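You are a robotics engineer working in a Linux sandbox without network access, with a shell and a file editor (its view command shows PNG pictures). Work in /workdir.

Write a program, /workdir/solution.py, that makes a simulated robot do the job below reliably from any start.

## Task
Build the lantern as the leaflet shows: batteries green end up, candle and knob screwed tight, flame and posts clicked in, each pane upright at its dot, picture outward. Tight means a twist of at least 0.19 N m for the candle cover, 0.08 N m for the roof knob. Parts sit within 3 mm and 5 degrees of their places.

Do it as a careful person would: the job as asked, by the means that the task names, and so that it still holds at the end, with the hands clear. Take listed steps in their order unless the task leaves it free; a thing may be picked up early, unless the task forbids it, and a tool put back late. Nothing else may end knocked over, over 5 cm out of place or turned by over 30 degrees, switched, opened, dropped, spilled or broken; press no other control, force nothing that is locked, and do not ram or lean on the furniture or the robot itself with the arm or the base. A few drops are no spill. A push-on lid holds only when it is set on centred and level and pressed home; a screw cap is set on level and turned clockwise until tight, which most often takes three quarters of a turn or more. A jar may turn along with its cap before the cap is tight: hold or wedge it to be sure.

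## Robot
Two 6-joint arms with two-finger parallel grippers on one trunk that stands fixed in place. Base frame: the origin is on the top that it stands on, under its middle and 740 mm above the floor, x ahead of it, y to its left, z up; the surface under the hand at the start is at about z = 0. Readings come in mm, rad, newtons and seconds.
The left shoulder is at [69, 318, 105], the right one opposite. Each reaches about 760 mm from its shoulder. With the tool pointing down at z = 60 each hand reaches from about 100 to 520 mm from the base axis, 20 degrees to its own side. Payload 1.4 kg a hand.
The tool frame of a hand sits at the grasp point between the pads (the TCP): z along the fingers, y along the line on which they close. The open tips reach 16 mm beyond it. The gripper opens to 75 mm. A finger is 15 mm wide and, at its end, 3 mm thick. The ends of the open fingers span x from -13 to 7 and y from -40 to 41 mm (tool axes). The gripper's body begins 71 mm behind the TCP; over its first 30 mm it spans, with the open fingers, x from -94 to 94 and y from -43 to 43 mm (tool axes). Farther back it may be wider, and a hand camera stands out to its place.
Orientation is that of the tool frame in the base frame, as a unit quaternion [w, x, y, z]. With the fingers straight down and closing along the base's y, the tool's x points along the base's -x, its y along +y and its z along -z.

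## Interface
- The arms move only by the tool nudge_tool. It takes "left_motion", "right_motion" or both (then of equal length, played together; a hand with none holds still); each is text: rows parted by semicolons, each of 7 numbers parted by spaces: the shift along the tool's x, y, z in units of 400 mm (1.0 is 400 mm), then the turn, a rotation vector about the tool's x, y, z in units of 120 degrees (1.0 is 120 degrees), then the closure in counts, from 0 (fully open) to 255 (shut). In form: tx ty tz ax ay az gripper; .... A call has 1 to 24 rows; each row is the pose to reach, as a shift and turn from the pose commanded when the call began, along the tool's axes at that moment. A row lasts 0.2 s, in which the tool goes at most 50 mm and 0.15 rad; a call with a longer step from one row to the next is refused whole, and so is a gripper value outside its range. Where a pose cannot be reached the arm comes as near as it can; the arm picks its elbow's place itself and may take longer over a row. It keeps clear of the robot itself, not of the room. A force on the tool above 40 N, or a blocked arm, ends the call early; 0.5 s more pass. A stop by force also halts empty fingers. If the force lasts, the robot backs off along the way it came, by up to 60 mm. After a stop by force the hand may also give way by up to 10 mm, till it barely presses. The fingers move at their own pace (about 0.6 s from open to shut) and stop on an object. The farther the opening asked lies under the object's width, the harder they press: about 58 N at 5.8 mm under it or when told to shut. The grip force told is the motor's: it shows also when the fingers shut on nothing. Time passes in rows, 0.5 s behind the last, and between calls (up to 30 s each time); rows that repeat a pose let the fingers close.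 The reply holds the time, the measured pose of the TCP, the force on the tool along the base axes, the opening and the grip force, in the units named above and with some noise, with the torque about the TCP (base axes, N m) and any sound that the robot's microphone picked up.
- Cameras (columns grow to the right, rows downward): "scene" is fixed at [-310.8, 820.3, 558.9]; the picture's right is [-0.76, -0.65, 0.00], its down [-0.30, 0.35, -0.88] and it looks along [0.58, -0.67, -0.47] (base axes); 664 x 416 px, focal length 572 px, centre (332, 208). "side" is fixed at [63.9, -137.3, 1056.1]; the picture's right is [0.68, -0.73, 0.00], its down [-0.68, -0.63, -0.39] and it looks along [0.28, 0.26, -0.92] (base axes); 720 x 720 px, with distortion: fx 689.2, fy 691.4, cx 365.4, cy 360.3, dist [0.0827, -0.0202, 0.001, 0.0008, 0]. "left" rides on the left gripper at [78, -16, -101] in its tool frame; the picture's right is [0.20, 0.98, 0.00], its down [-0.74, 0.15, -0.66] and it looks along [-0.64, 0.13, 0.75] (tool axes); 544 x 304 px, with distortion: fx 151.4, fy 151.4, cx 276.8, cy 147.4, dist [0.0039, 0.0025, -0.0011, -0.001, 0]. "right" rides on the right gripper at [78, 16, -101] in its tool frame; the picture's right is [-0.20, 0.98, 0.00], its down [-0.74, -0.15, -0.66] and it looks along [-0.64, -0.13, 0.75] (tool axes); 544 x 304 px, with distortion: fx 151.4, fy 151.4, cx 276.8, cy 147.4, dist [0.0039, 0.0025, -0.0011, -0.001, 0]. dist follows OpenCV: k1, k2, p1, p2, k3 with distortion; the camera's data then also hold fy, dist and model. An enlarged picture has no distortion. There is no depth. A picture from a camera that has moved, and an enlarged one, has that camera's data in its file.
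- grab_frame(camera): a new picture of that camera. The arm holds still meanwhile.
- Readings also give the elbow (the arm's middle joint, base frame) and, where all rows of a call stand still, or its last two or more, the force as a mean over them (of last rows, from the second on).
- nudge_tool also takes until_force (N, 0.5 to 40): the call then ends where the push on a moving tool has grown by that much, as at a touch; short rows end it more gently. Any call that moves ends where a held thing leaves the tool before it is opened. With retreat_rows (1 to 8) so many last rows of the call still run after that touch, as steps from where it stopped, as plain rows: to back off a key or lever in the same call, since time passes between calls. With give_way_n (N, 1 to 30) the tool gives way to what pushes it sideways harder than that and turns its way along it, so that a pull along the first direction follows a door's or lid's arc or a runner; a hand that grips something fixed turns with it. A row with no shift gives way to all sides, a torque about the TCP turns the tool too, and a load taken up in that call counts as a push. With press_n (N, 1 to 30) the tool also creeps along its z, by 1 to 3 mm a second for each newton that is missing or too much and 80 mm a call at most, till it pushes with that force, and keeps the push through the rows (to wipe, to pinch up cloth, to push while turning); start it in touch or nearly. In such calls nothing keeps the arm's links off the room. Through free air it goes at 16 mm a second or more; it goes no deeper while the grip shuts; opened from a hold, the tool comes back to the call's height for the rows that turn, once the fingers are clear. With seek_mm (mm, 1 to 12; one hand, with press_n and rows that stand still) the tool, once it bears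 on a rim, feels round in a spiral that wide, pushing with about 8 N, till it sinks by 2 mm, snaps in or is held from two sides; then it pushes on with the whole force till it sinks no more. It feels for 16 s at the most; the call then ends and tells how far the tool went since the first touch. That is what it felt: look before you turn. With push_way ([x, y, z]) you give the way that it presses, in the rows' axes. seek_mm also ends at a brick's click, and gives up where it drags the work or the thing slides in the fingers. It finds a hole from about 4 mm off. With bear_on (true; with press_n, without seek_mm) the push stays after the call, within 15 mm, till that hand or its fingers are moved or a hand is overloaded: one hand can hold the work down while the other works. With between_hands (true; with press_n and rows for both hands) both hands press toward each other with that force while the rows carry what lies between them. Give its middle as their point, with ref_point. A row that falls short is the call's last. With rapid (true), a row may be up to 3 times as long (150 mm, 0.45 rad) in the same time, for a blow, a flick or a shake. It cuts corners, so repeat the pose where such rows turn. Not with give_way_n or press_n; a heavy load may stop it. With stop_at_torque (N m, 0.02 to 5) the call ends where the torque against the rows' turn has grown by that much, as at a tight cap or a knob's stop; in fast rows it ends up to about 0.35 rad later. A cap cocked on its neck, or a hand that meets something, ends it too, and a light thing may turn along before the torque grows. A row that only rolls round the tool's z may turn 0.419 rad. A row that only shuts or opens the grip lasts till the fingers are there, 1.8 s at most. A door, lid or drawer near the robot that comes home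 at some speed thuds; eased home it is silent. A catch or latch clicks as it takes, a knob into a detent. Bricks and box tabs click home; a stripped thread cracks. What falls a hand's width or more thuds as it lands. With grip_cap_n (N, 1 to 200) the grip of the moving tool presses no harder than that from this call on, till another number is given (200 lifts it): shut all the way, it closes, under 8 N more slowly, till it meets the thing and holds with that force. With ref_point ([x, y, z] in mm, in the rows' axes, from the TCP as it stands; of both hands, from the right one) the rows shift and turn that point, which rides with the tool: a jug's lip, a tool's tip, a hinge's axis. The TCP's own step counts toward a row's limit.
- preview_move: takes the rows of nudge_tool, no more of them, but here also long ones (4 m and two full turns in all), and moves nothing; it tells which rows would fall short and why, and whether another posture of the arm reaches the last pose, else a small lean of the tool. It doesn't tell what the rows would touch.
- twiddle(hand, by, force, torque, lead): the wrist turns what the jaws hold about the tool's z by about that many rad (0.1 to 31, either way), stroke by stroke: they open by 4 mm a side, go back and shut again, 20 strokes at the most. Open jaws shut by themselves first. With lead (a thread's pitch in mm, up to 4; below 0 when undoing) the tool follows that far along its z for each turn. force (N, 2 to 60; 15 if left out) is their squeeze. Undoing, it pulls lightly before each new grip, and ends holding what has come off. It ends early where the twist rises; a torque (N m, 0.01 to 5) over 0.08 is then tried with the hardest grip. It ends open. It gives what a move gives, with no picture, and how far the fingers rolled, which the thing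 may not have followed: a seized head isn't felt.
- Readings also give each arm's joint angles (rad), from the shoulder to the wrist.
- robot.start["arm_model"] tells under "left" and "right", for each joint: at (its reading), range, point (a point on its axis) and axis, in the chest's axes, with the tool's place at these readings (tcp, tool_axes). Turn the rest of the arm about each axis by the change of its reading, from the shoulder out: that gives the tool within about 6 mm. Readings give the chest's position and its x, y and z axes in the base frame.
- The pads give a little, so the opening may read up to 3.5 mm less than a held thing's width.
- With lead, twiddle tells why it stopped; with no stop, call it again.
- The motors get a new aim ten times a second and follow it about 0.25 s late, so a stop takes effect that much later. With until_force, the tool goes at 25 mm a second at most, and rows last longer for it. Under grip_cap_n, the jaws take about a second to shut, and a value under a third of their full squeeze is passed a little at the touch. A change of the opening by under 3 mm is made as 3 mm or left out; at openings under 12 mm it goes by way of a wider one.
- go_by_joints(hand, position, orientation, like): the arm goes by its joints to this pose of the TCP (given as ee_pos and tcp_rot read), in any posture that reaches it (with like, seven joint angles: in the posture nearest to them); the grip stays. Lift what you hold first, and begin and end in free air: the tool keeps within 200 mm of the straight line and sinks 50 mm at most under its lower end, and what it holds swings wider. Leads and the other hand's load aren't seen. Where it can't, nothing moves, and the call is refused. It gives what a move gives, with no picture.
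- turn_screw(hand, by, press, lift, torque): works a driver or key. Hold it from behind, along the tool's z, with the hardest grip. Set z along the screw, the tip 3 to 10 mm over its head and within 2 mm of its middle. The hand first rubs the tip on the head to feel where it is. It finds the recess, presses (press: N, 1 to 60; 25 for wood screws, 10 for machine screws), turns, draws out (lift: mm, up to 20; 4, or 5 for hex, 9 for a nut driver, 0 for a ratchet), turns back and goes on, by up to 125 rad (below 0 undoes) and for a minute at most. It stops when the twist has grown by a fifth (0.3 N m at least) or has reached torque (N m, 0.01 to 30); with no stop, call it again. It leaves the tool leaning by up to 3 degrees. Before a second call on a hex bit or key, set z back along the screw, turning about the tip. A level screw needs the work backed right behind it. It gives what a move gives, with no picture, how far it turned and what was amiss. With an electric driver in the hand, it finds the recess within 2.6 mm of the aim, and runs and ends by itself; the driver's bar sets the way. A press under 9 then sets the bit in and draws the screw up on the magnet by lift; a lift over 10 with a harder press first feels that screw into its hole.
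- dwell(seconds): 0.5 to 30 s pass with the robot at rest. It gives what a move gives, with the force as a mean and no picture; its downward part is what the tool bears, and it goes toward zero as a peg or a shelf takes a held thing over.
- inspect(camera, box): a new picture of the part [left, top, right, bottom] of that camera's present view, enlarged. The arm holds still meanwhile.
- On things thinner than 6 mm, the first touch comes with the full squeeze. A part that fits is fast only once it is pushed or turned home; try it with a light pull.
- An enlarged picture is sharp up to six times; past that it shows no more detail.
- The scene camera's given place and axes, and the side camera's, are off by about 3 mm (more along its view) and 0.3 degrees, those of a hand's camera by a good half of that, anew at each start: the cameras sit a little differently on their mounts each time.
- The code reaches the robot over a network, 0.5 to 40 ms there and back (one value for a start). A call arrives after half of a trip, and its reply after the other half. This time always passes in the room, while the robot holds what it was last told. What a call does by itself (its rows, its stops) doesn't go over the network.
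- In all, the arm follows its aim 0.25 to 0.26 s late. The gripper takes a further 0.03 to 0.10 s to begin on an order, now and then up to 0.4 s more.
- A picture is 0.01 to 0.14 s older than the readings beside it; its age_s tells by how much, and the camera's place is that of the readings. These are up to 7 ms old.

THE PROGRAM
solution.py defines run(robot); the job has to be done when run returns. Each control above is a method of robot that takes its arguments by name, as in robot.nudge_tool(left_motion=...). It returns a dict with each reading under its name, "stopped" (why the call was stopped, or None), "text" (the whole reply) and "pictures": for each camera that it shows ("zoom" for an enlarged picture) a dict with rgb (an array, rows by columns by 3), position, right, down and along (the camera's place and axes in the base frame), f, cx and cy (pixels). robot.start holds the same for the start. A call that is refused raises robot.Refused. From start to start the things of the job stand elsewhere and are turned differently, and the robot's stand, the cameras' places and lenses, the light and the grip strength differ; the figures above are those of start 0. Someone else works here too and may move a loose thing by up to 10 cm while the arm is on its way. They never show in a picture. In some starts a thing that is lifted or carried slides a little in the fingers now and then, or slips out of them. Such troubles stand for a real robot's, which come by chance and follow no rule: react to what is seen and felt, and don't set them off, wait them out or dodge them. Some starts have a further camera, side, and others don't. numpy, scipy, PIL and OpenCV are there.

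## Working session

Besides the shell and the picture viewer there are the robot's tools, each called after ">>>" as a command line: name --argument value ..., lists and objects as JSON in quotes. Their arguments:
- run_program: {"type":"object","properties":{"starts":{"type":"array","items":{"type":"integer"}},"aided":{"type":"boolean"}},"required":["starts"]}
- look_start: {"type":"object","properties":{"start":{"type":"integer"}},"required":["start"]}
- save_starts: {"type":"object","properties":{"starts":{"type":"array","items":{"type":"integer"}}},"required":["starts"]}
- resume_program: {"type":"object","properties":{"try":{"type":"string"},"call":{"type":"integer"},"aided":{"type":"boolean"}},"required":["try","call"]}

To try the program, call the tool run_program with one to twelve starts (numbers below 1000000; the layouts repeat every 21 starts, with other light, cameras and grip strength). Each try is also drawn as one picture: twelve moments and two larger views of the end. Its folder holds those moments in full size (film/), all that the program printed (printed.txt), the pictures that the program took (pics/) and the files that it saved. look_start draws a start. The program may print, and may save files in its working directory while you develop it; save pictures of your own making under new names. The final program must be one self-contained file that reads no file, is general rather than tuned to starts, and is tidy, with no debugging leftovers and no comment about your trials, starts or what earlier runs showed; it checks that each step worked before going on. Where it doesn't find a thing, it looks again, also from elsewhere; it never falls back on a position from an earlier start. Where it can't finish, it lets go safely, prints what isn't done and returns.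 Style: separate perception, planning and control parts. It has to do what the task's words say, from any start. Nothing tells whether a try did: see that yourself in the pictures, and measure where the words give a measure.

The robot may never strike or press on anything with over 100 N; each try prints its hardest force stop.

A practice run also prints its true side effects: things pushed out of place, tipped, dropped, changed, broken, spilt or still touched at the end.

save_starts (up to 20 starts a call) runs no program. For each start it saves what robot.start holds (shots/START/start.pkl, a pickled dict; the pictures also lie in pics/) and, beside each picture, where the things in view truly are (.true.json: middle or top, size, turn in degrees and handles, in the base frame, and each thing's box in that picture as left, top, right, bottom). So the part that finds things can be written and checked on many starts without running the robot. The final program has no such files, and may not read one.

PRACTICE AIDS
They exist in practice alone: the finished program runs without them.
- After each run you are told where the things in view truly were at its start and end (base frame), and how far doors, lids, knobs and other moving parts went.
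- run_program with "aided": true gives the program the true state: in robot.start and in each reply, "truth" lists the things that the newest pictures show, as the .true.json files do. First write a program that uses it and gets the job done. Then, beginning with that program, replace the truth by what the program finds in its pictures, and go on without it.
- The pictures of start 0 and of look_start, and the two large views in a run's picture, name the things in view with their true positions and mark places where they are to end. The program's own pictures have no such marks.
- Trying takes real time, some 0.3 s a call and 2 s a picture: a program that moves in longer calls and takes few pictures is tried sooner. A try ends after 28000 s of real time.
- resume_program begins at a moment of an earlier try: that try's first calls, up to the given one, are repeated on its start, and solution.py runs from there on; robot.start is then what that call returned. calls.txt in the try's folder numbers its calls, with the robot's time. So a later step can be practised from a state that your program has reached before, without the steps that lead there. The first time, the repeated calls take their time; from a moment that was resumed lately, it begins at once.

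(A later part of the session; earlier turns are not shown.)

```bash
cd /workdir && cat src/i_plan.py
```

```text
# ============================================================================
# Planning: room to move, routes, grips and viewpoints
# ============================================================================

REST = vec(0.0, -0.75, 1.75, 1.1, 0.0, 0.0)

# Read postures of the left arm from which its camera overlooks the table; the right arm's are their mirror images.
SURVEY = np.array([(-0.4, -0.6, 1.8, 1.3, 0.3, -1.2), (-0.9, 0.1, 1.2, 1.2, 0.2, -1.7), (0.1, -0.1, 1.4, 1.3, -0.1, -1.5),
                   (0.7, 0.2, 0.7, 1.3, -0.1, -1.7), (1.4, -0.5, 2.0, 1.2, 0.8, -1.7)])


class Room:
    """The obstacles for one arm, as now believed, with the hand at some opening and perhaps carrying something."""

    FAR, BATCH = 45.0, 300

    def __init__(self, belief, hand, opening=None, load=None, ignore=(), other=None, extra=()):
        """load is (kind, pose in the tool's frame); other holds postures of the other arm (default: as it stands)."""
        self.foot = belief.foot(hand)
        self.error, self.wariness = belief.joint_error(hand), belief.wariness
        held = belief.held(hand)
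        if load is None and held is not None and held not in ignore:
            load = held.kind, held.local
        self.tool_balls = self.filled(hand, belief.opening[hand] if opening is None else opening, load)
        bodies = [(np.eye(4), solid) for solid in belief.fixtures] + list(extra)
        for thing in belief.things:
            if thing not in ignore and thing.parent not in HANDS:
                bodies += [(belief.frame(thing), solid) for solid in thing.kind.shape.solids]
        self.bodies = []
        for T, solid in bodies:
            corners = apply(T, solid.corners)
            self.bodies.append((solid.planes @ inverse(T), corners.min(0), corners.max(0)))
        mate = OTHER[hand]
        other = belief.posture(mate)[None] if other is None else np.reshape(other, (-1, 6))
        carried = belief.held(mate)
        balls = self.filled(mate, belief.opening[mate], carried and (carried.kind, carried.local))
        centres, radii = arm_balls(belief.foot(mate), other, balls)
        self.mate = centres.reshape(-1, 3), np.tile(radii, len(other))
        if len(other):
            self.mate = self.coarse(*self.mate)

    @staticmethod
    def filled(hand, opening, load):
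        balls = hand_balls(hand, opening)
        if load:
            points = apply(load[1], load[0].points)
            balls = np.vstack([np.column_stack([points, np.ones(len(points))]), balls])
        return balls

    @staticmethod
    def coarse(centres, radii):
        """Fewer, larger balls in place of the small ones."""
        small = radii < 14
        cells = np.unique(np.round(centres[small] / 24), axis=0) * 24
        return np.vstack([cells, centres[~small]]), np.concatenate([np.full(len(cells), 20.0), radii[~small]])

    def slack(self, Q):
        """How far postures stay inside the joints' ranges."""
        read = Q - self.error
        return np.nan_to_num(np.minimum(read - JOINT_LOW, JOINT_HIGH - read).min(-1), nan=-9.0)

    def clearance(self, Q, floor=1.0):
        """For a stack of postures: the least distance to anything, up to FAR; that to the table counts times floor."""
        Q = np.reshape(Q, (-1, 6))
        if len(Q) > self.BATCH:
            return np.concatenate([self.clearance(Q[at:at + self.BATCH], floor) for at in range(0, len(Q), self.BATCH)])
        centres, radii = arm_balls(self.foot, Q, self.tool_balls)
        fixed = len(LINK_BALLS[0]) + 1
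        points, radii = centres[:, :-fixed].reshape(-1, 3), np.tile(radii[:-fixed], len(Q))
        gaps = np.minimum(self.gaps(points, radii), (points[:, 2] - radii) * floor).reshape(len(Q), -1)
        gaps[:, 1 - len(LINK_BALLS[1]):] *= 3
        least, folded = gaps.min(1), Q[:, 2] > 1.4
        if folded.any():
            least[folded] = np.minimum(least[folded], self.own_gap(Q[folded]))
        return least

    def own_gap(self, Q):
        """How far the hand stays from its own shoulder and upper arm, as the robot's guard reckons it from its readings."""
        if len(Q) > self.BATCH:
            return np.concatenate([self.own_gap(Q[at:at + self.BATCH]) for at in range(0, len(Q), self.BATCH)])
        centres, radii = arm_balls(self.foot, Q - self.error, self.tool_balls)
        own, tool = len(LINK_BALLS[0]) + len(LINK_BALLS[1]), len(self.tool_balls)
        gaps = np.linalg.norm(centres[:, :tool, None] - centres[:, None, -own:], axis=-1) - radii[:tool, None] - radii[-own:]
        return gaps.min((1, 2)) + 3 - self.wariness

    def gaps(self, points, radii):
        """For each ball: the distance to the nearest body or to the other arm, up to FAR."""
        gaps, reach = np.full(len(points), self.FAR), radii + self.FAR
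        top, bottom = points + reach[:, None], points - reach[:, None]
        extent = bottom.min(0), top.max(0)
        for planes, low, high in self.bodies:
            if (extent[0] < high).all() and (extent[1] > low).all():
                near = np.flatnonzero((bottom[:, 2] < high[2]) & (bottom[:, 0] < high[0]) & (top[:, 0] > low[0]))
                near = near[(bottom[near, 1] < high[1]) & (top[near, 1] > low[1])]
                if len(near):
                    gaps[near] = np.minimum(gaps[near], (points[near] @ planes[:, :3].T + planes[:, 3]).max(1) - radii[near])
        others, sizes = self.mate
        near = ((others + sizes[:, None] > extent[0]) & (others - sizes[:, None] < extent[1])).all(1)
        if near.any():
            gaps = np.minimum(gaps, (cdist(points, others[near]) - sizes[near]).min(1) - radii - 10)
        return gaps


TRAVEL = vec(380, 380, 330, 230, 170, 110)
DICE = np.random.default_rng(0)


def travel(a, b):
    """About how far the hand goes between postures."""
    return np.linalg.norm((a - b) * TRAVEL, axis=-1)


def route(room, start, goal, margin=26.0):
    """Postures from start to goal whose straight joins keep clear; None if there are none."""
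    ends = np.array([start, goal])
    floor = 0.36
    tight = room.clearance(ends, floor)

    def clear(Q):
        need = np.minimum(margin, (np.minimum(0.7 * tight, tight) - 1 + 0.16 * travel(Q[:, None], ends)).min(1))
        return room.clearance(Q, floor) >= need

    def joined(a, b):
        Q = np.linspace(a, b, int(travel(a, b) / 14) + 3)[1:-1]
        return clear(Q[len(Q) // 8::4]).all() and clear(Q).all()

    if joined(start, goal):
        return ends
    lifts = [vec(0, -up, -bend, 0.6 * bend, 0, 0) for up in (0.12, 0.25, 0.45, 0.7) for bend in (-0.5 * up, 0, 0.7 * up)]
    nodes = [q + lift for q in (start, goal, (start + goal) / 2) for lift in lifts]
    nodes += [np.concatenate([q[:1], REST[1:4], q[4:]]) for q in ends]
    for spread in (0.0, 0.15, 0.35, 0.7):
        drawn = [nodes[k] + spread * DICE.standard_normal(6) for k in DICE.integers(len(nodes), size=50 if spread else 0)]
        drawn += [q + 0.4 * spread * DICE.standard_normal(6) for q in ends for _ in range(12 if spread else 0)]
        Q = np.clip(nodes + drawn, JOINT_LOW + room.error + 0.03, JOINT_HIGH + room.error - 0.03)
        Q = np.vstack([ends, Q[clear(Q)]])
        cost, known = travel(Q[:, None], Q) + 40, set()
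        for _ in range(260):
            distance, before = dijkstra(cost, indices=0, return_predecessors=True)
            if not np.isfinite(distance[1]):
                break
            path = [1]
            while path[0]:
                path.insert(0, before[path[0]])
            steps = [step for step in zip(path, path[1:]) if step not in known]
            if not steps:
                return Q[path]
            if joined(*Q[list(steps[0])]):
                known.add(steps[0])
            else:
                cost[steps[0]] = cost[steps[0][::-1]] = 0
    return None


def grip_pose(point, bite, tilt):
    """The tool's pose in a part's frame; a positive tilt takes the camera's side down."""
    return shift(*point) @ turn_y(-tilt) @ DOWNWARD @ shift(*-pad_point(bite))


def lies(kind, T):
    """Whether a thing at T lies low on the table."""
    return T[2, 3] < 9 if kind is FRAME else tilt_of(T) > 0.7


def grips_of(kind, low):
    """All grips of a kind, as poses of the tool in its frame, leaving out those that its symmetry gives."""
    holds, tilts = (kind.low_holds, kind.low_tilts) if low else (kind.holds, kind.tilts)
    sides = (0, math.pi) if kind.folds == 1 else (0,)
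    return np.array([turn_z(side) @ grip_pose(point, bite, tilt * DEG) for side in sides for point, bite in holds for tilt in tilts])


def grips_for(belief, thing):
    """The grips in which a thing can be carried from where it is."""
    if thing.parent in HANDS:
        return inverse(thing.local)[None]
    return grips_of(thing.kind, lies(thing.kind, belief.frame(thing)))


def likenesses(kind):
    """The turns about its z that leave a kind alike."""
    count = kind.folds or 24
    return turns(2, np.arange(count) * 2 * math.pi / count)


def levelled(kind, T):
    """The same pose, but with a lying round thing rolled so that its y is level."""
    return along(T[:3, 2], T[:3, 3], UP) if kind.folds == 0 and tilt_of(T) > 0.7 else T


def raised(foot, tools, heights, straight=16.0):
    """Tool poses higher up; close to the arm's foot they slant away from it beyond the straight part."""
    tools, heights = np.array(tools), np.asarray(heights, float)[..., None]
    out, across = (tools[..., :3, 3] - foot[:3, 3]) * (1, 1, 0), tools[..., :3, 1]
    slant = unit(out) * np.clip((130 - np.linalg.norm(out, axis=-1, keepdims=True)) / 80, 0, 0.7)
    slant -= across * (slant * across).sum(-1, keepdims=True)
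    tools[..., :3, 3] += heights * UP + np.maximum(heights - straight, 0) * slant
    return tools


RISKY = 25.0


def rate(room, tools, straight, lift=0.0, least=1.5, push=0.0):
    """The cost of working at each tool pose: the tool has to rise so far straight up, and to the lift with a lean at most.

    It also has to push down with so many newtons. A pose with a little less room than the least is RISKY: a last resort.
    """
    shape, top = np.shape(tools)[:-2], raised(room.foot, tools, np.maximum(lift, straight), straight)
    stack = np.array([postures(room.foot, shift(0, 0, share * straight) @ tools) for share in (0, 0.5, 1)])
    slack = room.slack(stack).min(0)
    cost = np.full(len(slack), np.inf)
    able = np.flatnonzero((slack > 0.05) & (stack[:, :, 2].min(0) > 0.5))
    if len(able):
        Q, above = stack[0, able], eased_postures(room.foot, top.reshape(-1, 4, 4)[able], room.error)
        gap = np.where(room.slack(above) > 0.02, room.clearance(Q), -np.inf)
        free, pushing = gap > least - 2, Q + bends(room.foot, Q, np.reshape(tools, (-1, 4, 4))[able, :3, 3], push)
        if free.any():
            gap[free] = np.minimum(gap[free], room.clearance(above[free]))
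        if free.any() and push:
            gap[free] = np.minimum(gap[free], room.own_gap(pushing[free]))
        comfort = 2 * np.maximum(1 - slack[able] / 0.25, 0) ** 2 + np.maximum(1 - room.slack(above) / 0.25, 0) ** 2
        comfort += 6 * np.maximum(-room.slack(pushing), 0)
        comfort += 0.25 * Q[:, 4] ** 2 + 0.08 * Q[:, 5] ** 2 + 1.5 * np.maximum(1.1 - Q[:, 2], 0) ** 2
        comfort += 2 * np.maximum(1 - (stack[:, able, 2].min(0) - 0.5) / 0.25, 0) ** 2
        comfort += 3 * np.maximum(1 - (gap - least) / 9, 0) ** 2 + (gap < least) * (RISKY + 8 * (least - gap.clip(-9, 9)))
        cost[able] = np.where(gap > least - 2, comfort, np.inf)
    return cost.reshape(shape)


VIEW_POSTURES = np.random.default_rng(2).uniform((-1.9, -0.7, 0.6, -1.35, -1.25, -1.8), (1.9, 1.3, 2.7, 1.35, 1.25, 1.8), (70000, 6))


def way_to_see(eyes, hand, points, wish, room, screens=((), ()), ignore=(), margin=30.0):
    """A route to a posture from which a hand's camera sees the points, or None; wish(offsets of the eye) gives each place's cost.

    screens holds further balls that block the view.
    """
    belief, lens = eyes.belief, eyes.lenses[hand]
    now = belief.posture(hand)
    Q = np.vstack([now, VIEW_POSTURES])
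    mount = inverse(belief.frame(hand)) @ eyes.eye(hand)
    cameras = link_frames(room.foot, Q)[-1] @ mount
    middle = np.mean(points, axis=0)
    local = np.einsum("nji,nj->ni", cameras[:, :3, :3], middle - cameras[:, :3, 3])
    cost = wish(cameras[:, :3, 3] - middle) + travel(Q, now) / 900 + 0.8 * (1 - unit(local)[:, 2]) + 0.25
    cost[0] -= 0.45
    order = np.flatnonzero(lens.inside(lens.project(local), 35))
    order = order[np.argsort(cost[order])[:900]]
    own = [(inverse(mount) @ shift(0, side * FULL_OPENING / 2, 0), FINGER_KINDS[side].shape.solids, 9.0) for side in (-1, 1)]
    order = order[~hidden(local[order], own + [(inverse(mount), PALM, 12.0)])]
    things = [(belief.frame(t), t.kind.shape.solids) for t in belief.things if t.parent not in HANDS and t not in ignore]
    for point in points:
        bodies = [(shift(*-point) @ T, solids, 1.0) for T, solids in things]
        balls = np.reshape(screens[0], (-1, 3)) - point, np.asarray(screens[1], float)
        cost[order] += 3.0 / len(points) * hidden(cameras[order, :3, 3] - point, bodies, balls)
    Q, barred = Q[order[np.argsort(cost[order])]], 0
    while len(Q) and barred < 6:
        free = Q[:60][room.clearance(Q[:60]) >= margin]
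        if not len(free):
            Q = Q[60:]
        elif (way := route(room, now, free[0], 15.0)) is None:
            Q, barred = Q[travel(Q, free[0]) > 200], barred + 1
        else:
            return way
    return None


class Seat:
    """Where a part belongs: its pose on a parent, and how it is made fast there.

    mouths are the heights over that pose at which it enters an opening, the highest first, and play is how
    well it has to be aimed at them; marks are the things that show where the seat is; twist, in N m, and
    pitch are for a thread.
    """

    def __init__(self, kind, parent, local, mouths=(0.0,), play=1.0, marks=(), clicks=False, twist=0.0, pitch=0.0, name=None):
        self.kind, self.name, self.parent, self.local = kind, name or kind.name, parent, local
        self.mouths, self.play, self.marks = mouths, play, list(marks)
        self.clicks, self.twist, self.pitch = clicks, twist, pitch
        self.push = 33.0 if clicks else 50 * twist
        self.occupant, self.fast, self.moves = None, False, []

    def place(self, belief):
        return belief.frame(self.parent) @ self.local


def open_for(kind):
    return min(kind.width + 18, FULL_OPENING)


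def release_for(kind):
    return min(kind.width + 9, FULL_OPENING)


def hover_for(kind, T, tools):
    """How far above these tool poses the fingertips are clear of a thing at T."""
    return np.maximum(apply(T, kind.points)[:, 2].max() - tools[..., 2, 3] + 30, 36)


SKEWS = (0, -15, 15, -30, 30, -42, 42, -52, 52, -60, 60, -66, 66)


def gripping(kind, T, skews=(0,)):
    """The tool's poses on a thing at T, by its likenesses and its grips; a lying round thing may also be met askew."""
    level, ways, grips = levelled(kind, T), likenesses(kind), grips_of(kind, lies(kind, T))
    if level is T:
        return T @ ways[:, None] @ grips
    hold = apply(level, kind.holds[0][0])
    return np.array([about(hold, turn_z(skew * DEG)) @ level @ way @ grips for skew in skews for way in ways[::len(ways) // 2]])


def gripping_ends(kind, T):
    """The tool's poses that take a thing lying at T by its two ends."""
    middle, tilts = standing(*apply(T, kind.middle), math.atan2(T[1, 2], T[0, 2])), np.arange(-20, 21, 5) * DEG
    return np.array([middle @ turn_z(side * DEG) @ grip_pose((0, 0, 0), 6.5, tilt) for side in (-90, 90) for tilt in tilts])


def endwise(grips):
    return np.abs(grips[..., 2, 1]).min() > 0.97


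def span_of(kind, grips):
    """How wide a kind is between the pads in these grips."""
    return kind.high[2] - kind.low[2] if endwise(grips) else kind.width


def grasp_costs(belief, hand, thing, tools, push=0.0):
    """The cost of coming down on a thing at these tool poses, and the opening for it: an unusual one only where room is short.

    Poses like those that have been tried on it cost more.
    """
    lift, trials = hover_for(thing.kind, belief.frame(thing), tools), []
    again = sum(2 * (np.linalg.norm((tools - T)[..., :3, :] * (1, 1, 1, 0.01), axis=(-2, -1)) < 0.35) for T in thing.tried)
    for opening in np.minimum(span_of(thing.kind, inverse(belief.frame(thing)) @ tools) + vec(18, 9, 25), FULL_OPENING):
        trials.append((rate(Room(belief, hand, opening, other=REST), tools, 16, lift, push=push) + again, opening))
        if trials[-1][0].min() < RISKY:
            break
    return min(trials, key=lambda trial: trial[0].min())


def pick_costs(belief, hand, thing, skews=(0,), push=0.0):
    """For each grip of a thing: the least cost of taking it so, and that grip as the thing now stands."""
    if thing.parent in HANDS:
        return vec(0 if thing.parent == hand else np.inf), grips_for(belief, thing)
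    T = belief.frame(thing)
    tools = gripping(thing.kind, T, skews)
    cost = grasp_costs(belief, hand, thing, tools, push)[0] + 12 * np.abs(tools[..., :3, 1] @ T[:3, 2])
    return cost.min(0), inverse(T) @ tools[cost.argmin(0), np.arange(cost.shape[1])]


def place_costs(room, seat, grips, places):
    """For places of a seat (any leading axes), likenesses and grips: the cost of seating the part."""
    turned = np.asarray(places)[..., None, None, :, :] @ likenesses(seat.kind)[:, None]
    tools, height = turned @ grips, seat.mouths[0]
    lever = tools[..., :2, 3] - tools[..., :2, :3] @ WRIST_TO_TCP - turned[..., :2, 3]
    cost = rate(room, tools, height + 7, max(height + 14, 36), push=seat.push) + 0.6 * (lever ** 2).sum(-1) / 150 ** 2
    return np.where(seat.twist * (grips[:, 2, 2] + 0.74) > 0, np.inf, cost)


def seat_costs(belief, hand, thing, seat, grips):
    """For each of these grips of a thing: the least cost of seating it so."""
    room = Room(belief, hand, release_for(thing.kind), ignore=[thing], other=REST)
    return place_costs(room, seat, grips, seat.place(belief)).min(0)


def turn_costs(belief, thing, seat):
    """For each likeness of a held thing: the cost of seating it turned so, with less to spare than a plan has."""
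    room, top = Room(belief, thing.parent, release_for(thing.kind), ignore=[thing], other=REST), seat.mouths[0]
    tools = seat.place(belief) @ likenesses(thing.kind) @ inverse(thing.local)
    return rate(room, tools, top + 2, top + 14, -3, seat.push) + 0.1 * np.abs(np.nan_to_num(postures(room.foot, tools)[:, 5]))


def plan_transfer(belief, thing, seat):
    """The best way to bring a thing to its seat in one grip: cost, hand and grip."""
    plans = []
    for hand in HANDS:
        cost, grips = pick_costs(belief, hand, thing)
        if np.isfinite(cost).any():
            cost = cost + seat_costs(belief, hand, thing, seat, grips_for(belief, thing))
        plans.append((cost.min(), hand, grips[cost.argmin()]))
    return min(plans, key=lambda plan: plan[0])


def plan_regrip(belief, thing, seat):
    """The best way to take hold of a thing in its seat: cost, hand and grip."""
    plans = []
    for hand in HANDS:
        cost, grips = pick_costs(belief, hand, thing, push=seat.push)
        plans.append((cost.min(), hand, grips[cost.argmin()]))
    return min(plans, key=lambda plan: plan[0])


def free_spots(belief, area, radius, ignore, pitch):
    """Places on the table, inside the area's outline, with a free circle of this radius: the roomiest in each square of a pitch."""
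    low, high = area.corners.min(0) - radius - 20, area.corners.max(0) + radius + 20
    x, y = np.meshgrid(np.arange(low[0], high[0], 3), np.arange(low[1], high[1], 3))
    spots, room = np.column_stack([x.ravel(), y.ravel(), np.zeros(x.size)]), Room(belief, "left", ignore=ignore, other=REST)
    gaps = np.min([room.gaps(spots + z * UP, np.zeros(len(spots))) for z in (7, 22)], 0)
    free = 3 * distance_transform_edt(gaps.reshape(x.shape) > 1.5).ravel()
    order = np.argsort(-free)
    spots = spots[order[(free[order] > radius + 8) & (area.distance(spots[order]) <= 0)]]
    return spots[np.unique(spots // pitch, axis=0, return_index=True)[1]]


def on_table(kind, attitude):
    """A turned kind, raised or lowered so that it just touches the table."""
    return shift(0, 0, 0.3 - apply(attitude, kind.points)[:, 2].min()) @ attitude


def table_poses(belief, thing, area, radius):
    """Poses on the table, turned all ways, with a free circle of this radius for a thing."""
    spots = free_spots(belief, area, radius, [thing], 45)
    return np.reshape([shift(*spot) @ turns(2, np.arange(12) * math.pi / 6) for spot in spots], (-1, 4, 4))


def plan_stopover(belief, thing, seat, area):
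    """The best way to set a thing down elsewhere so that a second grip seats it: cost, hand, grip and the tool's pose there.

    A thing that can stand is stood up; it may be let go of with a lean from which it rights itself.
    """
    kind, T, low = thing.kind, belief.frame(thing), thing.kind in (FLAME, POST)
    rest = on_table(kind, lying(kind) if low else shift())
    if low:
        attitudes, leans = [rest, rest @ turn_z(math.pi)], np.zeros(2)
    else:
        leans = vec(0, -0.3, 0.3, -0.6, 0.6) if tilt_of(T) > 0.7 else vec(0)
        attitudes = [on_table(kind, turn_y(lean * math.atan2(kind.radius, kind.middle[2]))) for lean in leans]
    places = table_poses(belief, thing, area, max(apply(rest, kind.points)[:, 0].max(), kind.radius, 25) + 10)
    rooms = {hand: Room(belief, hand, open_for(kind), ignore=[thing], other=REST) for hand in HANDS}
    if not len(places):
        return np.inf, None, None, None

    def costs(hand, tools, before):
        cost, useful = np.full(tools.shape[:-2], np.inf), np.isfinite(before)
        cost[..., useful] = rate(rooms[hand], tools[..., useful, :, :], 16, 40) + before[useful]
        return cost

    seconds, again = grips_of(kind, lies(kind, rest)), gripping(kind, rest)
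    again = places[:, None, None] @ again[::1 + len(again) // 8]
    onward = np.min([costs(hand, again, seat_costs(belief, hand, thing, seat, seconds)) for hand in HANDS], (0, 2, 3))
    plans = []
    for hand in HANDS:
        offers = [(*pick_costs(belief, hand, thing, SKEWS), [A @ grips_for(belief, thing) for A in attitudes])]
        if kind is FLAME and lies(kind, T):
            ends = gripping_ends(kind, T)
            offers.append((grasp_costs(belief, hand, thing, ends)[0] + 7, inverse(T) @ ends, [gripping_ends(kind, A) for A in attitudes]))
        for taking, grips, leaving in offers:
            tools = places[:, None, None] @ np.array(leaving)
            cost = costs(hand, tools, taking) + onward[:, None, None] + 2 * np.abs(leans)[:, None]
            best = np.unravel_index(cost.argmin(), cost.shape)
            plans.append((cost[best], hand, grips[best[2]], tools[best]))
    return min(plans, key=lambda plan: plan[0])


def plan_rest(belief, thing, attitude, grips, area):
    """The best place to rest a held thing in this attitude, with room for these other grips: cost and the tool's pose there."""
    places = table_poses(belief, thing, area, thing.kind.radius + 20) @ on_table(thing.kind, attitude)
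    tools = places[:, None] @ np.array([inverse(thing.local)] + grips)
    cost = rate(Room(belief, thing.parent, release_for(thing.kind), ignore=[thing], other=REST), tools, 10, 40, least=0).max(1)
    return (cost.min(), tools[cost.argmin(), 0]) if len(places) else (np.inf, None)


def slide_path(start, goal):
    """Poses of the lantern on its way over the table: first shifted, then turned."""
    move, turn = goal[:3, 3] - start[:3, 3], wrap(yaw_of(goal) - yaw_of(start))
    shifts = [shift(*share * move) @ start for share in np.linspace(0, 1, int(norm(move) / 9) + 2)]
    return np.array(shifts + [shifts[-1] @ turn_z(a) for a in np.linspace(0, turn, int(abs(turn) / 0.08) + 2)[1:]])


def crowding(belief, base):
    """The last pane ends all sliding of the lantern: the cost of its then standing where its roof would bar the way to the knob."""
    if sum(t.kind in PANES.values() for t in belief.family(base)) < len(PANES) - 1:
        return 0.0
    roof = belief.add(ROOF, belief.frame(base) @ shift(0, 0, POST_TOP), spreads(), base)
    costs = [pick_costs(belief, hand, t)[0].min() for t in belief.things if t.kind is KNOB for hand in HANDS]
    belief.drop(roof)
    return 6.0 * (min(costs, default=0) > 8)


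def plan_lantern(belief, base, thing, seat, area):
    """The best pose to slide the lantern to so that a thing can be seated in one grip: cost and pose."""
    kind, B = thing.kind, belief.frame(base)
    parts = [t for t in belief.things if root_of(t) is base]
    spots = np.vstack([B[:3, 3], free_spots(belief, area, BASE.radius - 4, parts, 36)])
    goals = [standing(x, y, 0, yaw_of(B) + a * DEG) for x, y, _ in spots for a in range(-165, 181, 15)]
    goals += [shift(x, y) @ B @ turn_z(a * DEG) for x in (-40, 0, 40) for y in (-40, 0, 40) for a in (-30, -15, 0, 15, 30)]
    goals = np.array([G for G in goals if norm(G[:3, 3] - B[:3, 3]) < 170])
    effort = np.array([0.5 + d / 90 + 0.25 * a for d, a in (gap_between(B, G) for G in goals)])
    cost, before, plans = np.full(len(goals), np.inf), base.local, [(np.inf, None)]
    for hand in HANDS:
        base.local = shift(0, 0, -1000)
        taking, base.local = pick_costs(belief, hand, thing)[0], before
        best = np.flatnonzero(np.isfinite(taking))
        if len(best):
            room = Room(belief, hand, release_for(kind), ignore=parts + [thing], other=REST)
            there = place_costs(room, seat, grips_for(belief, thing)[best], goals @ inverse(B) @ seat.place(belief))
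            cost = np.minimum(cost, (there.min(1) + taking[best]).min(1))
    room = Room(belief, "left", ignore=parts, other=REST)
    rim = np.vstack([apply(turn_z(k * math.pi / 2), [(x, 70, z) for x in range(-70, 70, 7) for z in (7, 22)]) for k in range(4)])
    for k in np.argsort(cost + effort)[:400]:
        if len(plans) > 60 or cost[k] + effort[k] >= min(plan[0] for plan in plans):
            break
        points = np.vstack([apply(T, rim) for T in slide_path(B, goals[k])])
        gaps = room.gaps(points, np.zeros(len(points))).reshape(-1, len(rim)).min(1)
        if gaps.min() >= min(3, gaps[0] - 1):
            base.local, narrow = goals[k], max(min(10, gaps[0] - 1) - gaps.min(), 0)
            plans.append((plan_transfer(belief, thing, seat)[0] + crowding(belief, base) + effort[k] + narrow / 2, goals[k]))
            base.local = before
    return min(plans, key=lambda plan: plan[0])


def plan_slide(belief, base, handles, goal):
    """The grip that slides the lantern farthest toward a pose: hand, handle, grip and the lantern's poses on the way."""
    path = slide_path(belief.frame(base), goal)
    motions = path @ inverse(path[0])
    parts = [t for t in belief.things if root_of(t) is base]
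    plans = [(np.inf, None, None, None, None)]
    for hand, handle in itertools.product([hand for hand in HANDS if not belief.held(hand)], handles):
        T, opening = belief.frame(handle), open_for(handle.kind)
        tools = gripping(handle.kind, T).reshape(-1, 4, 4)
        lift = hover_for(handle.kind, T, tools)
        first = rate(Room(belief, hand, opening, other=REST), tools, 16, lift) + 2 * (1 + tools[:, 2, 2])
        room = Room(belief, hand, opening, ignore=parts, other=REST)
        for k in np.argsort(first)[:12]:
            if np.isfinite(first[k]):
                costs = rate(room, motions @ tools[k], 16, lift[k])
                count = int(np.argmin(np.append(costs < 4, False)))
                if count > 2:
                    cost = first[k] + costs[count - 1] + (count < len(path)) * (3 + 6 * (1 - count / len(path)))
                    plans.append((cost, hand, handle, inverse(T) @ tools[k], path[:count]))
    return min(plans, key=lambda plan: plan[0])[1:]
```

```bash
cd /workdir && cat src/k_skills.py
```

```text
# ============================================================================
# Control: handling parts
# ============================================================================

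def squeezed(kind, T, tool, grip):
    """Where a thing at T ends when the fingers of this tool close on it; one that is met askew may stay half so."""
    across = tool[:3, 1]
    T = about(apply(tool, (0, 0, 10)), turn_onto(T[:3, :3] @ (grip[:3, 1] * (1, 1, 0.5)), across)) @ T
    middle = apply(T, grip[:3, 3] if kind.folds else kind.holds[0][0])
    return shift(*across * ((tool[:3, 3] - middle) @ across)) @ T


class Worker:
    """Takes, carries and seats parts, looking before and after each move."""

    def __init__(self, belief, eyes, arms):
        self.belief, self.eyes, self.arms = belief, eyes, arms
        self.clicks_before, self.grip = 0, None

    # ---- looking

    def outline(self, thing):
        return apply(self.belief.frame(thing), np.vstack([thing.kind.corners, thing.kind.middle]))

    def check(self, cameras, thing, may_hide=False):
        """Looks at a thing, which has to be about where it is believed to be; a pane in the lantern may show by its posts alone."""
        posts = [t for t in self.belief.family(root_of(thing)) if t.kind is POST and thing.kind in PANES.values()]
        shares = self.eyes.look(cameras, [thing] + posts, self.outline(thing))
        if shares.get(thing, max(shares.values(), default=may_hide)) < Eyes.ENOUGH:
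            raise Lost(thing)

    def watch(self, hand, point, things, postures_to_come):
        """Brings the other hand's camera to look at a point from the side."""
        belief, mate = self.belief, OTHER[hand]
        own = unit((self.eyes.eye(hand)[:3, 3] - point)[:2])

        def wish(offsets):
            distance = np.linalg.norm(offsets, axis=1)
            return ((distance - 200) / 110) ** 2 + ((offsets[:, 2] / distance - 0.45) / 0.3) ** 2 + 1.5 * (unit(offsets[:, :2]) @ own) ** 2

        room = Room(belief, mate, other=np.vstack([belief.posture(hand), postures_to_come]))
        way = way_to_see(self.eyes, mate, [point], wish, room, belief.balls(hand), things, 32.0)
        if way is not None:
            self.arms.go(mate, way[-1], known=way)

    def study_joint(self, cameras, thing, seat):
        """Looks at a part together with what it goes into."""
        mouth = seat.place(self.belief) @ shift(0, 0, seat.mouths[0] + thing.kind.low[2])
        points = np.vstack([self.outline(thing), apply(mouth, ring(max(thing.kind.radius, 45), 0))])
        return self.eyes.look(cameras, [thing] + seat.marks, points, 10)

    def confirm(self, cameras, thing, seat, shares=()):
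        """Studies a joint, and makes sure that both of its sides have been seen."""
        shares = dict(shares)
        for some in (cameras, ["scene", "side"]):
            for seen, share in self.study_joint(some, thing, seat).items():
                shares[seen] = max(share, shares.get(seen, 0))
            missing = [] if shares.get(thing, 0) >= Eyes.ENOUGH else [thing]
            if max(shares.get(mark, 0) for mark in seat.marks) < Eyes.ENOUGH:
                missing.insert(0, root_of(seat.parent))
            if not missing:
                return
        raise Lost(missing[0])

    def offset(self, thing, seat):
        """How far a part is from its seat: sideways at its worst corner, and in height."""
        kind = thing.kind
        T = inverse(seat.place(self.belief)) @ self.belief.frame(thing)
        feet = kind.corners[::2] if kind.folds else vec(0, 0, kind.low[2])[None]
        moves = apply(T, feet) - feet
        return float(np.linalg.norm(moves[:, :2], axis=1).max()), float(moves[:, 2].mean())

    def seated(self, seat):
        aside, height = self.offset(seat.occupant, seat)
        return aside < 2 and -3 < height < 1.5 and tilt_of(self.belief.frame(seat.occupant)) < 3.5 * DEG

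    def filled(self, seat):
        """Whether a part sits right in a seat, and has been made fast if the seat asks for that."""
        return seat.occupant is not None and (seat.fast or not (seat.clicks or seat.twist)) and self.seated(seat)

    def entered(self, seat):
        aside, height = self.offset(seat.occupant, seat)
        return aside < 2.5 and height < seat.mouths[-1] - 1.5 and (seat.clicks or tilt_of(self.belief.frame(seat.occupant)) < 8 * DEG)

    def touched(self, thing, seat, much=1.0):
        """Allows for a part and the lantern having shifted in a contact."""
        self.belief.loosen(root_of(seat.parent), much * spreads(0.7, 0, 0, 0.01))
        if seat.parent.kind in (FRAME, ROOF):
            self.belief.loosen(seat.parent, much * spreads(0.2, 0.4, 0.003, 0.003))
        if thing.parent in HANDS:
            self.belief.loosen(thing, much * vec(0.4, 0.2, 0.4, 0.01, 0.02, 0.005), self.belief.frame(thing.parent) @ shift(0, 0, 6))

    # ---- taking and letting go

    def reach(self, hand, tool, opening=None):
        """Takes a hand to a pose, with the other one out of the way."""
        goal = self.arms.postures_for(hand, tool)[0]
        if travel(self.belief.posture(OTHER[hand]), REST) > 60:
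            self.arms.go(OTHER[hand], REST)
        self.arms.go(hand, goal, opening)
        self.arms.learn_sag(hand)

    def straddle(self, thing, hand, grip):
        """Comes down on a thing by sight, with the fingers open."""
        belief, arms, kind = self.belief, self.arms, thing.kind

        def tool(height):
            return raised(belief.foot(hand), belief.frame(thing) @ grip, height)

        hover = float(hover_for(kind, belief.frame(thing), tool(0)))
        opening = grasp_costs(belief, hand, thing, tool(0))[1]
        thing.tried.append(tool(0))
        self.reach(hand, tool(hover), opening)
        self.check([hand], thing)
        for height in (hover - 10, 10):
            arms.hover(hand, tool(height))
            self.check([hand], thing, may_hide=True)
        for way in ((8, 0), (0,), (0,)):
            arms.creep(hand, *(tool(height) for height in way), step=4)
            self.eyes.look([hand], [thing], self.outline(thing))
            miss = apply(inverse(tool(0)) @ belief.frame(hand), (0, 0, 8)) - (0, 0, 8)
            trace("miss", miss.round(1))
            if math.hypot(miss[0], miss[2]) < 3.5 and abs(miss[1]) < 5:
                return
            if norm(miss) > 6:
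                break
        raise Trouble(f"the fingers do not come down round the {kind.name}")

    def grasp(self, thing, hand, grip):
        self.straddle(thing, hand, grip)
        self.shut(thing, hand, grip)

    def shut(self, thing, hand, grip):
        self.arms.set_opening(hand, 0)
        if abs(self.belief.opening[hand] - span_of(thing.kind, grip) + 1.5) > 3.5:
            raise Lost(thing)

    def take_hold(self, thing, hand, grip):
        """Takes in that a thing now rides between the fingers."""
        belief = self.belief
        T, self.grip = squeezed(thing.kind, belief.frame(thing), belief.frame(hand), grip), grip
        belief.put(thing, T, vec(0.7, 0.15, 0.7, 0.01, 0.03, 0.01), hand, belief.frame(hand) @ shift(0, 0, 6))
        belief.loosen(thing, abs(grip[2, 1]) * spreads(3, 0, 0, 0.5), shift(*apply(T, thing.kind.middle)))

    def lift(self, hand, height):
        self.arms.hover(hand, *(raised(self.belief.foot(hand), self.belief.frame(hand), z) for z in (16, height)), step=9)

    def take_up(self, thing, hand, grip):
        """Lifts a thing on which the fingers have shut, and looks how it hangs."""
        self.take_hold(thing, hand, grip)
        self.lift(hand, 40)
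        self.belief.jolt(thing, 0.3)
        self.eyes.look([hand], [thing], self.outline(thing))

    def pick(self, thing, hand, grip):
        self.grasp(thing, hand, grip)
        thing.home = thing.home or (thing.parent, thing.local)
        self.take_up(thing, hand, grip)

    def let_go(self, thing, hand):
        """Opens the fingers and lifts them clear of a thing."""
        self.arms.set_opening(hand, max(release_for(thing.kind), self.belief.opening[hand] + 8))
        self.lift(hand, float(hover_for(thing.kind, self.belief.frame(thing), self.belief.frame(hand))))

    def leave_in(self, thing, seat, height):
        """Takes in that a part now stands in its seat, at about this height."""
        self.belief.put(thing, seat.place(self.belief) @ shift(0, 0, height), spreads(0.6, 3, 0.02, 0.015), seat.parent)
        seat.occupant = thing

    def release(self, thing, seat):
        """Leaves a held part in its seat, and looks how it sits there."""
        hand = thing.parent
        self.leave_in(thing, seat, max(self.offset(thing, seat)[1], 0))
        self.arms.relax(hand)
        self.let_go(thing, hand)
        self.touched(thing, seat)
        self.confirm([hand, OTHER[hand]], thing, seat)

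    def withdraw(self, hand):
        """Lifts a hand straight up, with its fingers open if they hold nothing, until it is clear of things."""
        belief, arms = self.belief, self.arms
        if not belief.held(hand) and arms.closure[hand] == 255:
            arms.set_opening(hand, belief.opening[hand] + 14)
        room, tool = Room(belief, hand), belief.frame(hand)
        Q = eased_postures(room.foot, [shift(0, 0, z) @ tool for z in range(0, 160, 10)], room.error)
        Q = Q[:max(np.argmin(np.append(room.slack(Q) > 0.0, False)), 1)]
        gaps = room.clearance(np.nan_to_num(Q), 0.5)
        rise = 10 * np.argmax(np.minimum(gaps, 20))
        if rise:
            arms.line(hand, shift(0, 0, rise) @ tool, step=8)

    def find_in_hand(self, thing):
        """Looks with both hands' cameras how a thing has slid in the fingers."""
        hand = thing.parent
        self.watch(hand, self.outline(thing)[-1], [thing], np.zeros((0, 6)))
        for much, least in ((0.2, Eyes.GOOD), (1.0, Eyes.ENOUGH), (2.0, Eyes.ENOUGH)):
            self.belief.jolt(thing, much)
            if self.eyes.look([OTHER[hand], hand], [thing], self.outline(thing), 25).get(thing, 0) >= least:
                return
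        raise Lost(thing)

    # ---- seating

    def tool_for(self, thing, seat, height):
        return seat.place(self.belief) @ shift(0, 0, height) @ inverse(thing.local)

    def approach(self, thing, seat):
        """Brings a held part over its seat, turned as suits the arm, with the other hand watching."""
        belief, hand, kind, top = self.belief, thing.parent, thing.kind, seat.mouths[0]
        cost = turn_costs(belief, thing, seat)
        if not np.isfinite(cost).any():
            raise Trouble(f"the {kind.name} cannot reach its seat in this grip")
        seat.local = seat.local @ likenesses(kind)[cost.argmin()]
        self.reach(hand, self.tool_for(thing, seat, top + 14))
        self.touched(thing, seat, 2)
        shares = self.study_joint([hand], thing, seat)
        lower = postures(belief.foot(hand), np.array([self.tool_for(thing, seat, z) for z in (0, top / 2)]))
        self.watch(hand, apply(seat.place(belief), (0, 0, top + kind.low[2])), [thing, seat.parent], lower)
        self.confirm([OTHER[hand]], thing, seat, shares)

    def gauge(self, thing, seat, touched=0.0):
        """Looks with both hands' cameras how far a held part is from its seat, after a contact that was so hard."""
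        self.touched(thing, seat, touched)
        self.study_joint([thing.parent, OTHER[thing.parent]], thing, seat)
        return self.offset(thing, seat)

    def aim(self, thing, seat, mouth):
        """Brings a held part to hang just over an opening, well centred. Tells its height."""
        self.arms.hover(thing.parent, self.tool_for(thing, seat, mouth + 4.5), step=8)
        for leeway in (0.0, 0.15, 0.3, 1.5, 3.0):
            aside, height = self.gauge(thing, seat)
            trace("aim", (aside, height - mouth))
            if aside < seat.play + leeway and height < mouth + 6.5 + 3 * leeway:
                return height
            self.arms.creep(thing.parent, self.tool_for(thing, seat, mouth + 3))
        raise Trouble(f"the {thing.kind.name} cannot be brought over its seat")

    def enter(self, thing, seat, mouth):
        """Feels a held part into an opening, lifting and aiming anew when it lands on the rim."""
        arms, hand, snug = self.arms, thing.parent, thing.kind in (FLAME, KNOB)
        for _ in range(8):
            height = self.aim(thing, seat, mouth)
            arms.creep(hand, self.tool_for(thing, seat, height - 0.5), self.tool_for(thing, seat, mouth - 4.5))
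            for newtons in (0, 4, 8):
                if newtons:
                    arms.press(hand, apply(self.belief.frame(thing), (0, 0, 0)), newtons)
                aside, height = self.gauge(thing, seat, 1)
                trace("down", newtons, (aside, height - mouth))
                if height < mouth - 2.5 and aside < 2.5:
                    return
                if snug and (height < mouth - 0.8 and aside < 1.2 or newtons == 8 and aside < 0.6):
                    return
                if aside > seat.play + 0.8:
                    break
        raise Trouble(f"the {thing.kind.name} does not go in")

    def lower(self, thing, seat, goal):
        """Slides a part that has entered down to this height."""
        height = self.offset(thing, seat)[1]
        while height > goal + 30:
            self.arms.line(thing.parent, self.tool_for(thing, seat, height - 28), step=5)
            before, height = height, self.gauge(thing, seat, 1)[1]
            trace("lower", self.offset(thing, seat))
            if height > before - 8:
                raise Trouble(f"the {thing.kind.name} is stuck")
        self.arms.line(thing.parent, self.tool_for(thing, seat, goal), step=4)

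    def push_home(self, thing, seat):
        """Pushes a held part down, harder each time, until it has clicked or has come to its floor."""
        arms, hand = self.arms, thing.parent
        for newtons in (12, 20, 27, 33) if seat.clicks else (3, 8, 16):
            if seat.clicks and tilt_of(self.belief.frame(thing)) > 4 * DEG:
                arms.creep(hand, self.tool_for(thing, seat, self.offset(thing, seat)[1]))
            stopped = arms.press(hand, apply(self.belief.frame(thing), (0, 0, 0)), newtons)
            arms.relax(hand)
            height, clicked = self.gauge(thing, seat, 2)[1], arms.clicks > self.clicks_before
            trace("push", newtons, self.offset(thing, seat), clicked, round(tilt_of(self.belief.frame(thing)) / DEG))
            if height < 1.5 and (clicked or not seat.clicks) or height < 0.5 and newtons > 30:
                return True
            if stopped:
                break
        return False

    def fasten(self, thing, seat):
        """Pushes or screws home a held part that is in its seat, and lets go of it."""
        seat.fast = False
        thing.tried.append(self.belief.frame(thing.parent))
        try:
            seat.fast = self.screw(thing, seat) if seat.twist else self.push_home(thing, seat)
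        finally:
            if thing.parent in HANDS:
                self.release(thing, seat)

    def insert(self, thing, seat):
        """Takes a held part all the way into its seat, and leaves it there."""
        self.approach(thing, seat)
        self.clicks_before = self.arms.clicks
        for mouth in seat.mouths:
            if mouth != seat.mouths[0]:
                self.lower(thing, seat, mouth + 8)
            self.enter(thing, seat, mouth)
        if not seat.clicks and not seat.twist or self.offset(thing, seat)[1] > 7:
            self.lower(thing, seat, -2)
        self.fasten(thing, seat)

    def refit(self, thing, seat, hand, grip):
        """Takes hold again of a part that is in its seat but not home, and fastens it."""
        belief = self.belief
        T = belief.frame(thing)
        lower = postures(belief.foot(hand), np.array([shift(0, 0, z) @ T @ grip for z in (0, 40)]))
        self.grasp(thing, hand, grip)
        self.take_hold(thing, hand, grip)
        seat.local = seat.local @ turn_z(yaw_of(inverse(seat.place(belief)) @ belief.frame(thing)) * (thing.kind.folds == 0))
        self.clicks_before = self.arms.clicks
        try:
            self.watch(hand, T[:3, 3], [thing, seat.parent], lower)
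        finally:
            self.fasten(thing, seat)

    def stand(self, thing, tool):
        """Lowers a held part onto the table, with the tool about at this pose."""
        belief, arms, hand, kind = self.belief, self.arms, thing.parent, thing.kind

        def above(height):
            return shift(0, 0, height) @ on_table(kind, tool @ thing.local) @ inverse(thing.local)

        self.reach(hand, above(30))
        self.eyes.look([hand], [thing], self.outline(thing))
        arms.hover(hand, above(7))
        arms.line(hand, above(-2.5), step=2)
        arms.relax(hand)
        T = belief.frame(thing)
        belief.put(thing, on_table(kind, T if tilt_of(T) > 0.7 else flattened(T)), spreads(3, 0.3, 0.02, 0.06))

    def set_down(self, thing, tool):
        """Leaves a held part on the table."""
        hand = thing.parent
        self.stand(thing, tool)
        self.let_go(thing, hand)
        self.check([hand], thing)

    def straighten(self, thing, tool):
        """Rests a part that has slid in the fingers on the table, and takes it again as it was taken at first."""
        hand = thing.parent
        self.stand(thing, tool)
        self.arms.set_opening(hand, release_for(thing.kind))
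        self.eyes.look([hand], [thing], self.outline(thing))
        self.arms.creep(hand, self.belief.frame(thing) @ self.grip, step=4)
        self.shut(thing, hand, self.grip)
        self.take_up(thing, hand, self.grip)

    def square_up(self, thing, hand, grip):
        """Turns a lying part that is met askew by nearly shutting the fingers on it; a squeeze might shoot it away."""
        belief, kind = self.belief, thing.kind
        self.straddle(thing, hand, grip)
        for gap in (12, 7, 2):
            self.arms.set_opening(hand, kind.width + gap)
        belief.put(thing, on_table(kind, squeezed(kind, belief.frame(thing), belief.frame(hand), grip)), spreads(4, 0.3, 0.02, 0.4))
        self.let_go(thing, hand)
        self.check([hand], thing)

    def shift_over(self, thing, hand, grip, tool):
        """Moves a part to another place on the table."""
        if abs(grip[2, 1]) > 0.55 and not endwise(grip):
            return self.square_up(thing, hand, grip)
        self.pick(thing, hand, grip)
        self.set_down(thing, tool)

    # ---- turning

    def arc(self, tool, centre, angle, room, proven=0.0):
        """Poses of a tool round an upright axis, as far toward this angle as the arm has room or has proven to have."""
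        steps = np.arange(1, int(abs(angle) / 0.1) + 1) * math.copysign(0.1, angle)
        tools = shift(*centre) @ turns(2, steps) @ shift(*-centre) @ tool
        Q = postures(room.foot, tools)
        own, slack = room.own_gap(np.nan_to_num(Q)), room.slack(Q)
        able = (slack > 0.05) & (Q[:, 2] > 0.5) & (room.clearance(np.nan_to_num(Q)) > 2) & (own >= np.minimum(own[:1], 16))
        passable = able | (np.abs(steps) < proven) & (slack > 0.01)
        ends = np.flatnonzero(able[:np.argmin(np.append(passable, False))])
        return tools[:ends.max(initial=-1) + 1]

    def regrip(self, thing, seat, room, gone):
        """Lets go of a part on its thread, after having turned it so far, and takes it again as far back as the arm goes."""
        belief, arms, hand = self.belief, self.arms, thing.parent

        def facing():
            T = belief.frame(thing)
            return T @ turn_z(yaw_of(inverse(T) @ belief.frame(hand) @ inverse(self.grip)))

        arms.relax(hand)
        belief.put(thing, seat.place(belief) @ shift(0, 0, self.offset(thing, seat)[1]), spreads(0.2, 0.4, 0.005), seat.parent)
        seat.occupant = thing
        arms.set_opening(hand, open_for(thing.kind))
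        T = facing()
        tools = self.arc(T @ self.grip, T[:3, 3], 4.2, room, gone)
        if len(tools):
            self.arms.swing(hand, tools, T[:3, 3])
        self.touched(thing, seat)
        self.confirm([OTHER[hand], hand], thing, seat)
        thing.local = inverse(belief.frame(seat.parent)) @ facing()
        arms.creep(hand, belief.frame(thing) @ self.grip)
        self.shut(thing, hand, self.grip)
        self.take_hold(thing, hand, self.grip)

    def screw(self, thing, seat):
        """Turns a held part down its thread until it stands still under the seat's twist.

        The hand's push holds the lantern on the table, so the twist stays below what turns the lantern along.
        It gives up a grip in which the arm has hardly any room to turn.
        """
        belief, hand, base = self.belief, thing.parent, root_of(seat.parent)
        room = Room(belief, hand, open_for(thing.kind), ignore=[thing])
        firm = 45 * seat.twist - 2
        newtons, turned, height = 4.0, [0.0], self.offset(thing, seat)[1]
        while sum(turned) < 25 + 70 / seat.pitch and newtons < firm + 13:
            centre, free = belief.frame(thing)[:3, 3], ((height - 0.6) / seat.pitch - 0.25) * 2 * math.pi
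            span = 0.25 if newtons >= firm else np.clip(free / 2, 0.5, 4.2)
            tools = self.arc(belief.frame(hand), centre, -span - 0.01, room)
            stroke, stopped = 0.1 * len(tools), None
            if len(tools) >= 2:
                turned[-1] += stroke
                before, dragged = inverse(belief.frame(base)) @ belief.frame(thing), 0.3 * stroke * (stroke < 0.8)
                stopped = self.arms.swing(hand, tools, centre, newtons)
                felt = self.arms.reply[hand + "_ft_torque"][2]
                belief.put(base, belief.frame(base) @ turn_z(-dragged), spreads(1.5, 0.1, 0.002, max(dragged, 0.05)))
                self.touched(thing, seat)
                self.confirm([OTHER[hand], hand], thing, seat)
                gained = stroke + wrap(yaw_of(before) - yaw_of(inverse(belief.frame(base)) @ belief.frame(thing)) - stroke)
                height = self.offset(thing, seat)[1]
                trace("screw", (stroke, gained, felt, height))
                if gained < 0.3 * stroke and not stopped:
                    if newtons >= firm and felt >= seat.twist * (0.75 if newtons > firm + 3 else 1):
                        print(f"The {seat.name} stands still under a twist of {felt:.2f} N m.")
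                        return height < 1.1
                    newtons = max(newtons + 4, firm)
                elif height < 0.3 * seat.pitch - 0.1 or gained < 0.7 * stroke:
                    newtons = max(newtons, firm)
            if stopped or stroke < span - 0.1:
                if len(turned) > 3 and sum(turned[-3:]) < 0.9:
                    break
                self.regrip(thing, seat, room, 0.0 if stopped else turned[-1])
                turned.append(0.0)
        return False

    def slide(self, base, handles, goal):
        """Slides the lantern over the table to a pose, by one of the handles."""
        belief, arms = self.belief, self.arms
        for stretch in range(5):
            distance, angle = gap_between(belief.frame(base), goal)
            if distance < 10 and angle < 0.12:
                return
            hand, handle, grip, path = plan_slide(belief, base, handles, goal)
            if hand is None and stretch:
                return
            if hand is None:
                raise Trouble("the lantern cannot be slid")
            self.grasp(handle, hand, grip)
            start, tool = belief.frame(base), belief.frame(hand)
            self.arms.swing(hand, path @ inverse(path[0]) @ tool, tool[:3, 3])
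            arms.relax(hand)
            belief.put(base, flattened(belief.frame(hand) @ inverse(tool) @ start), spreads(3, 0.1, 0.002, 0.04))
            self.let_go(handle, hand)
            self.check([hand, "scene"], base)
            trace("slid", gap_between(belief.frame(base), goal))
```

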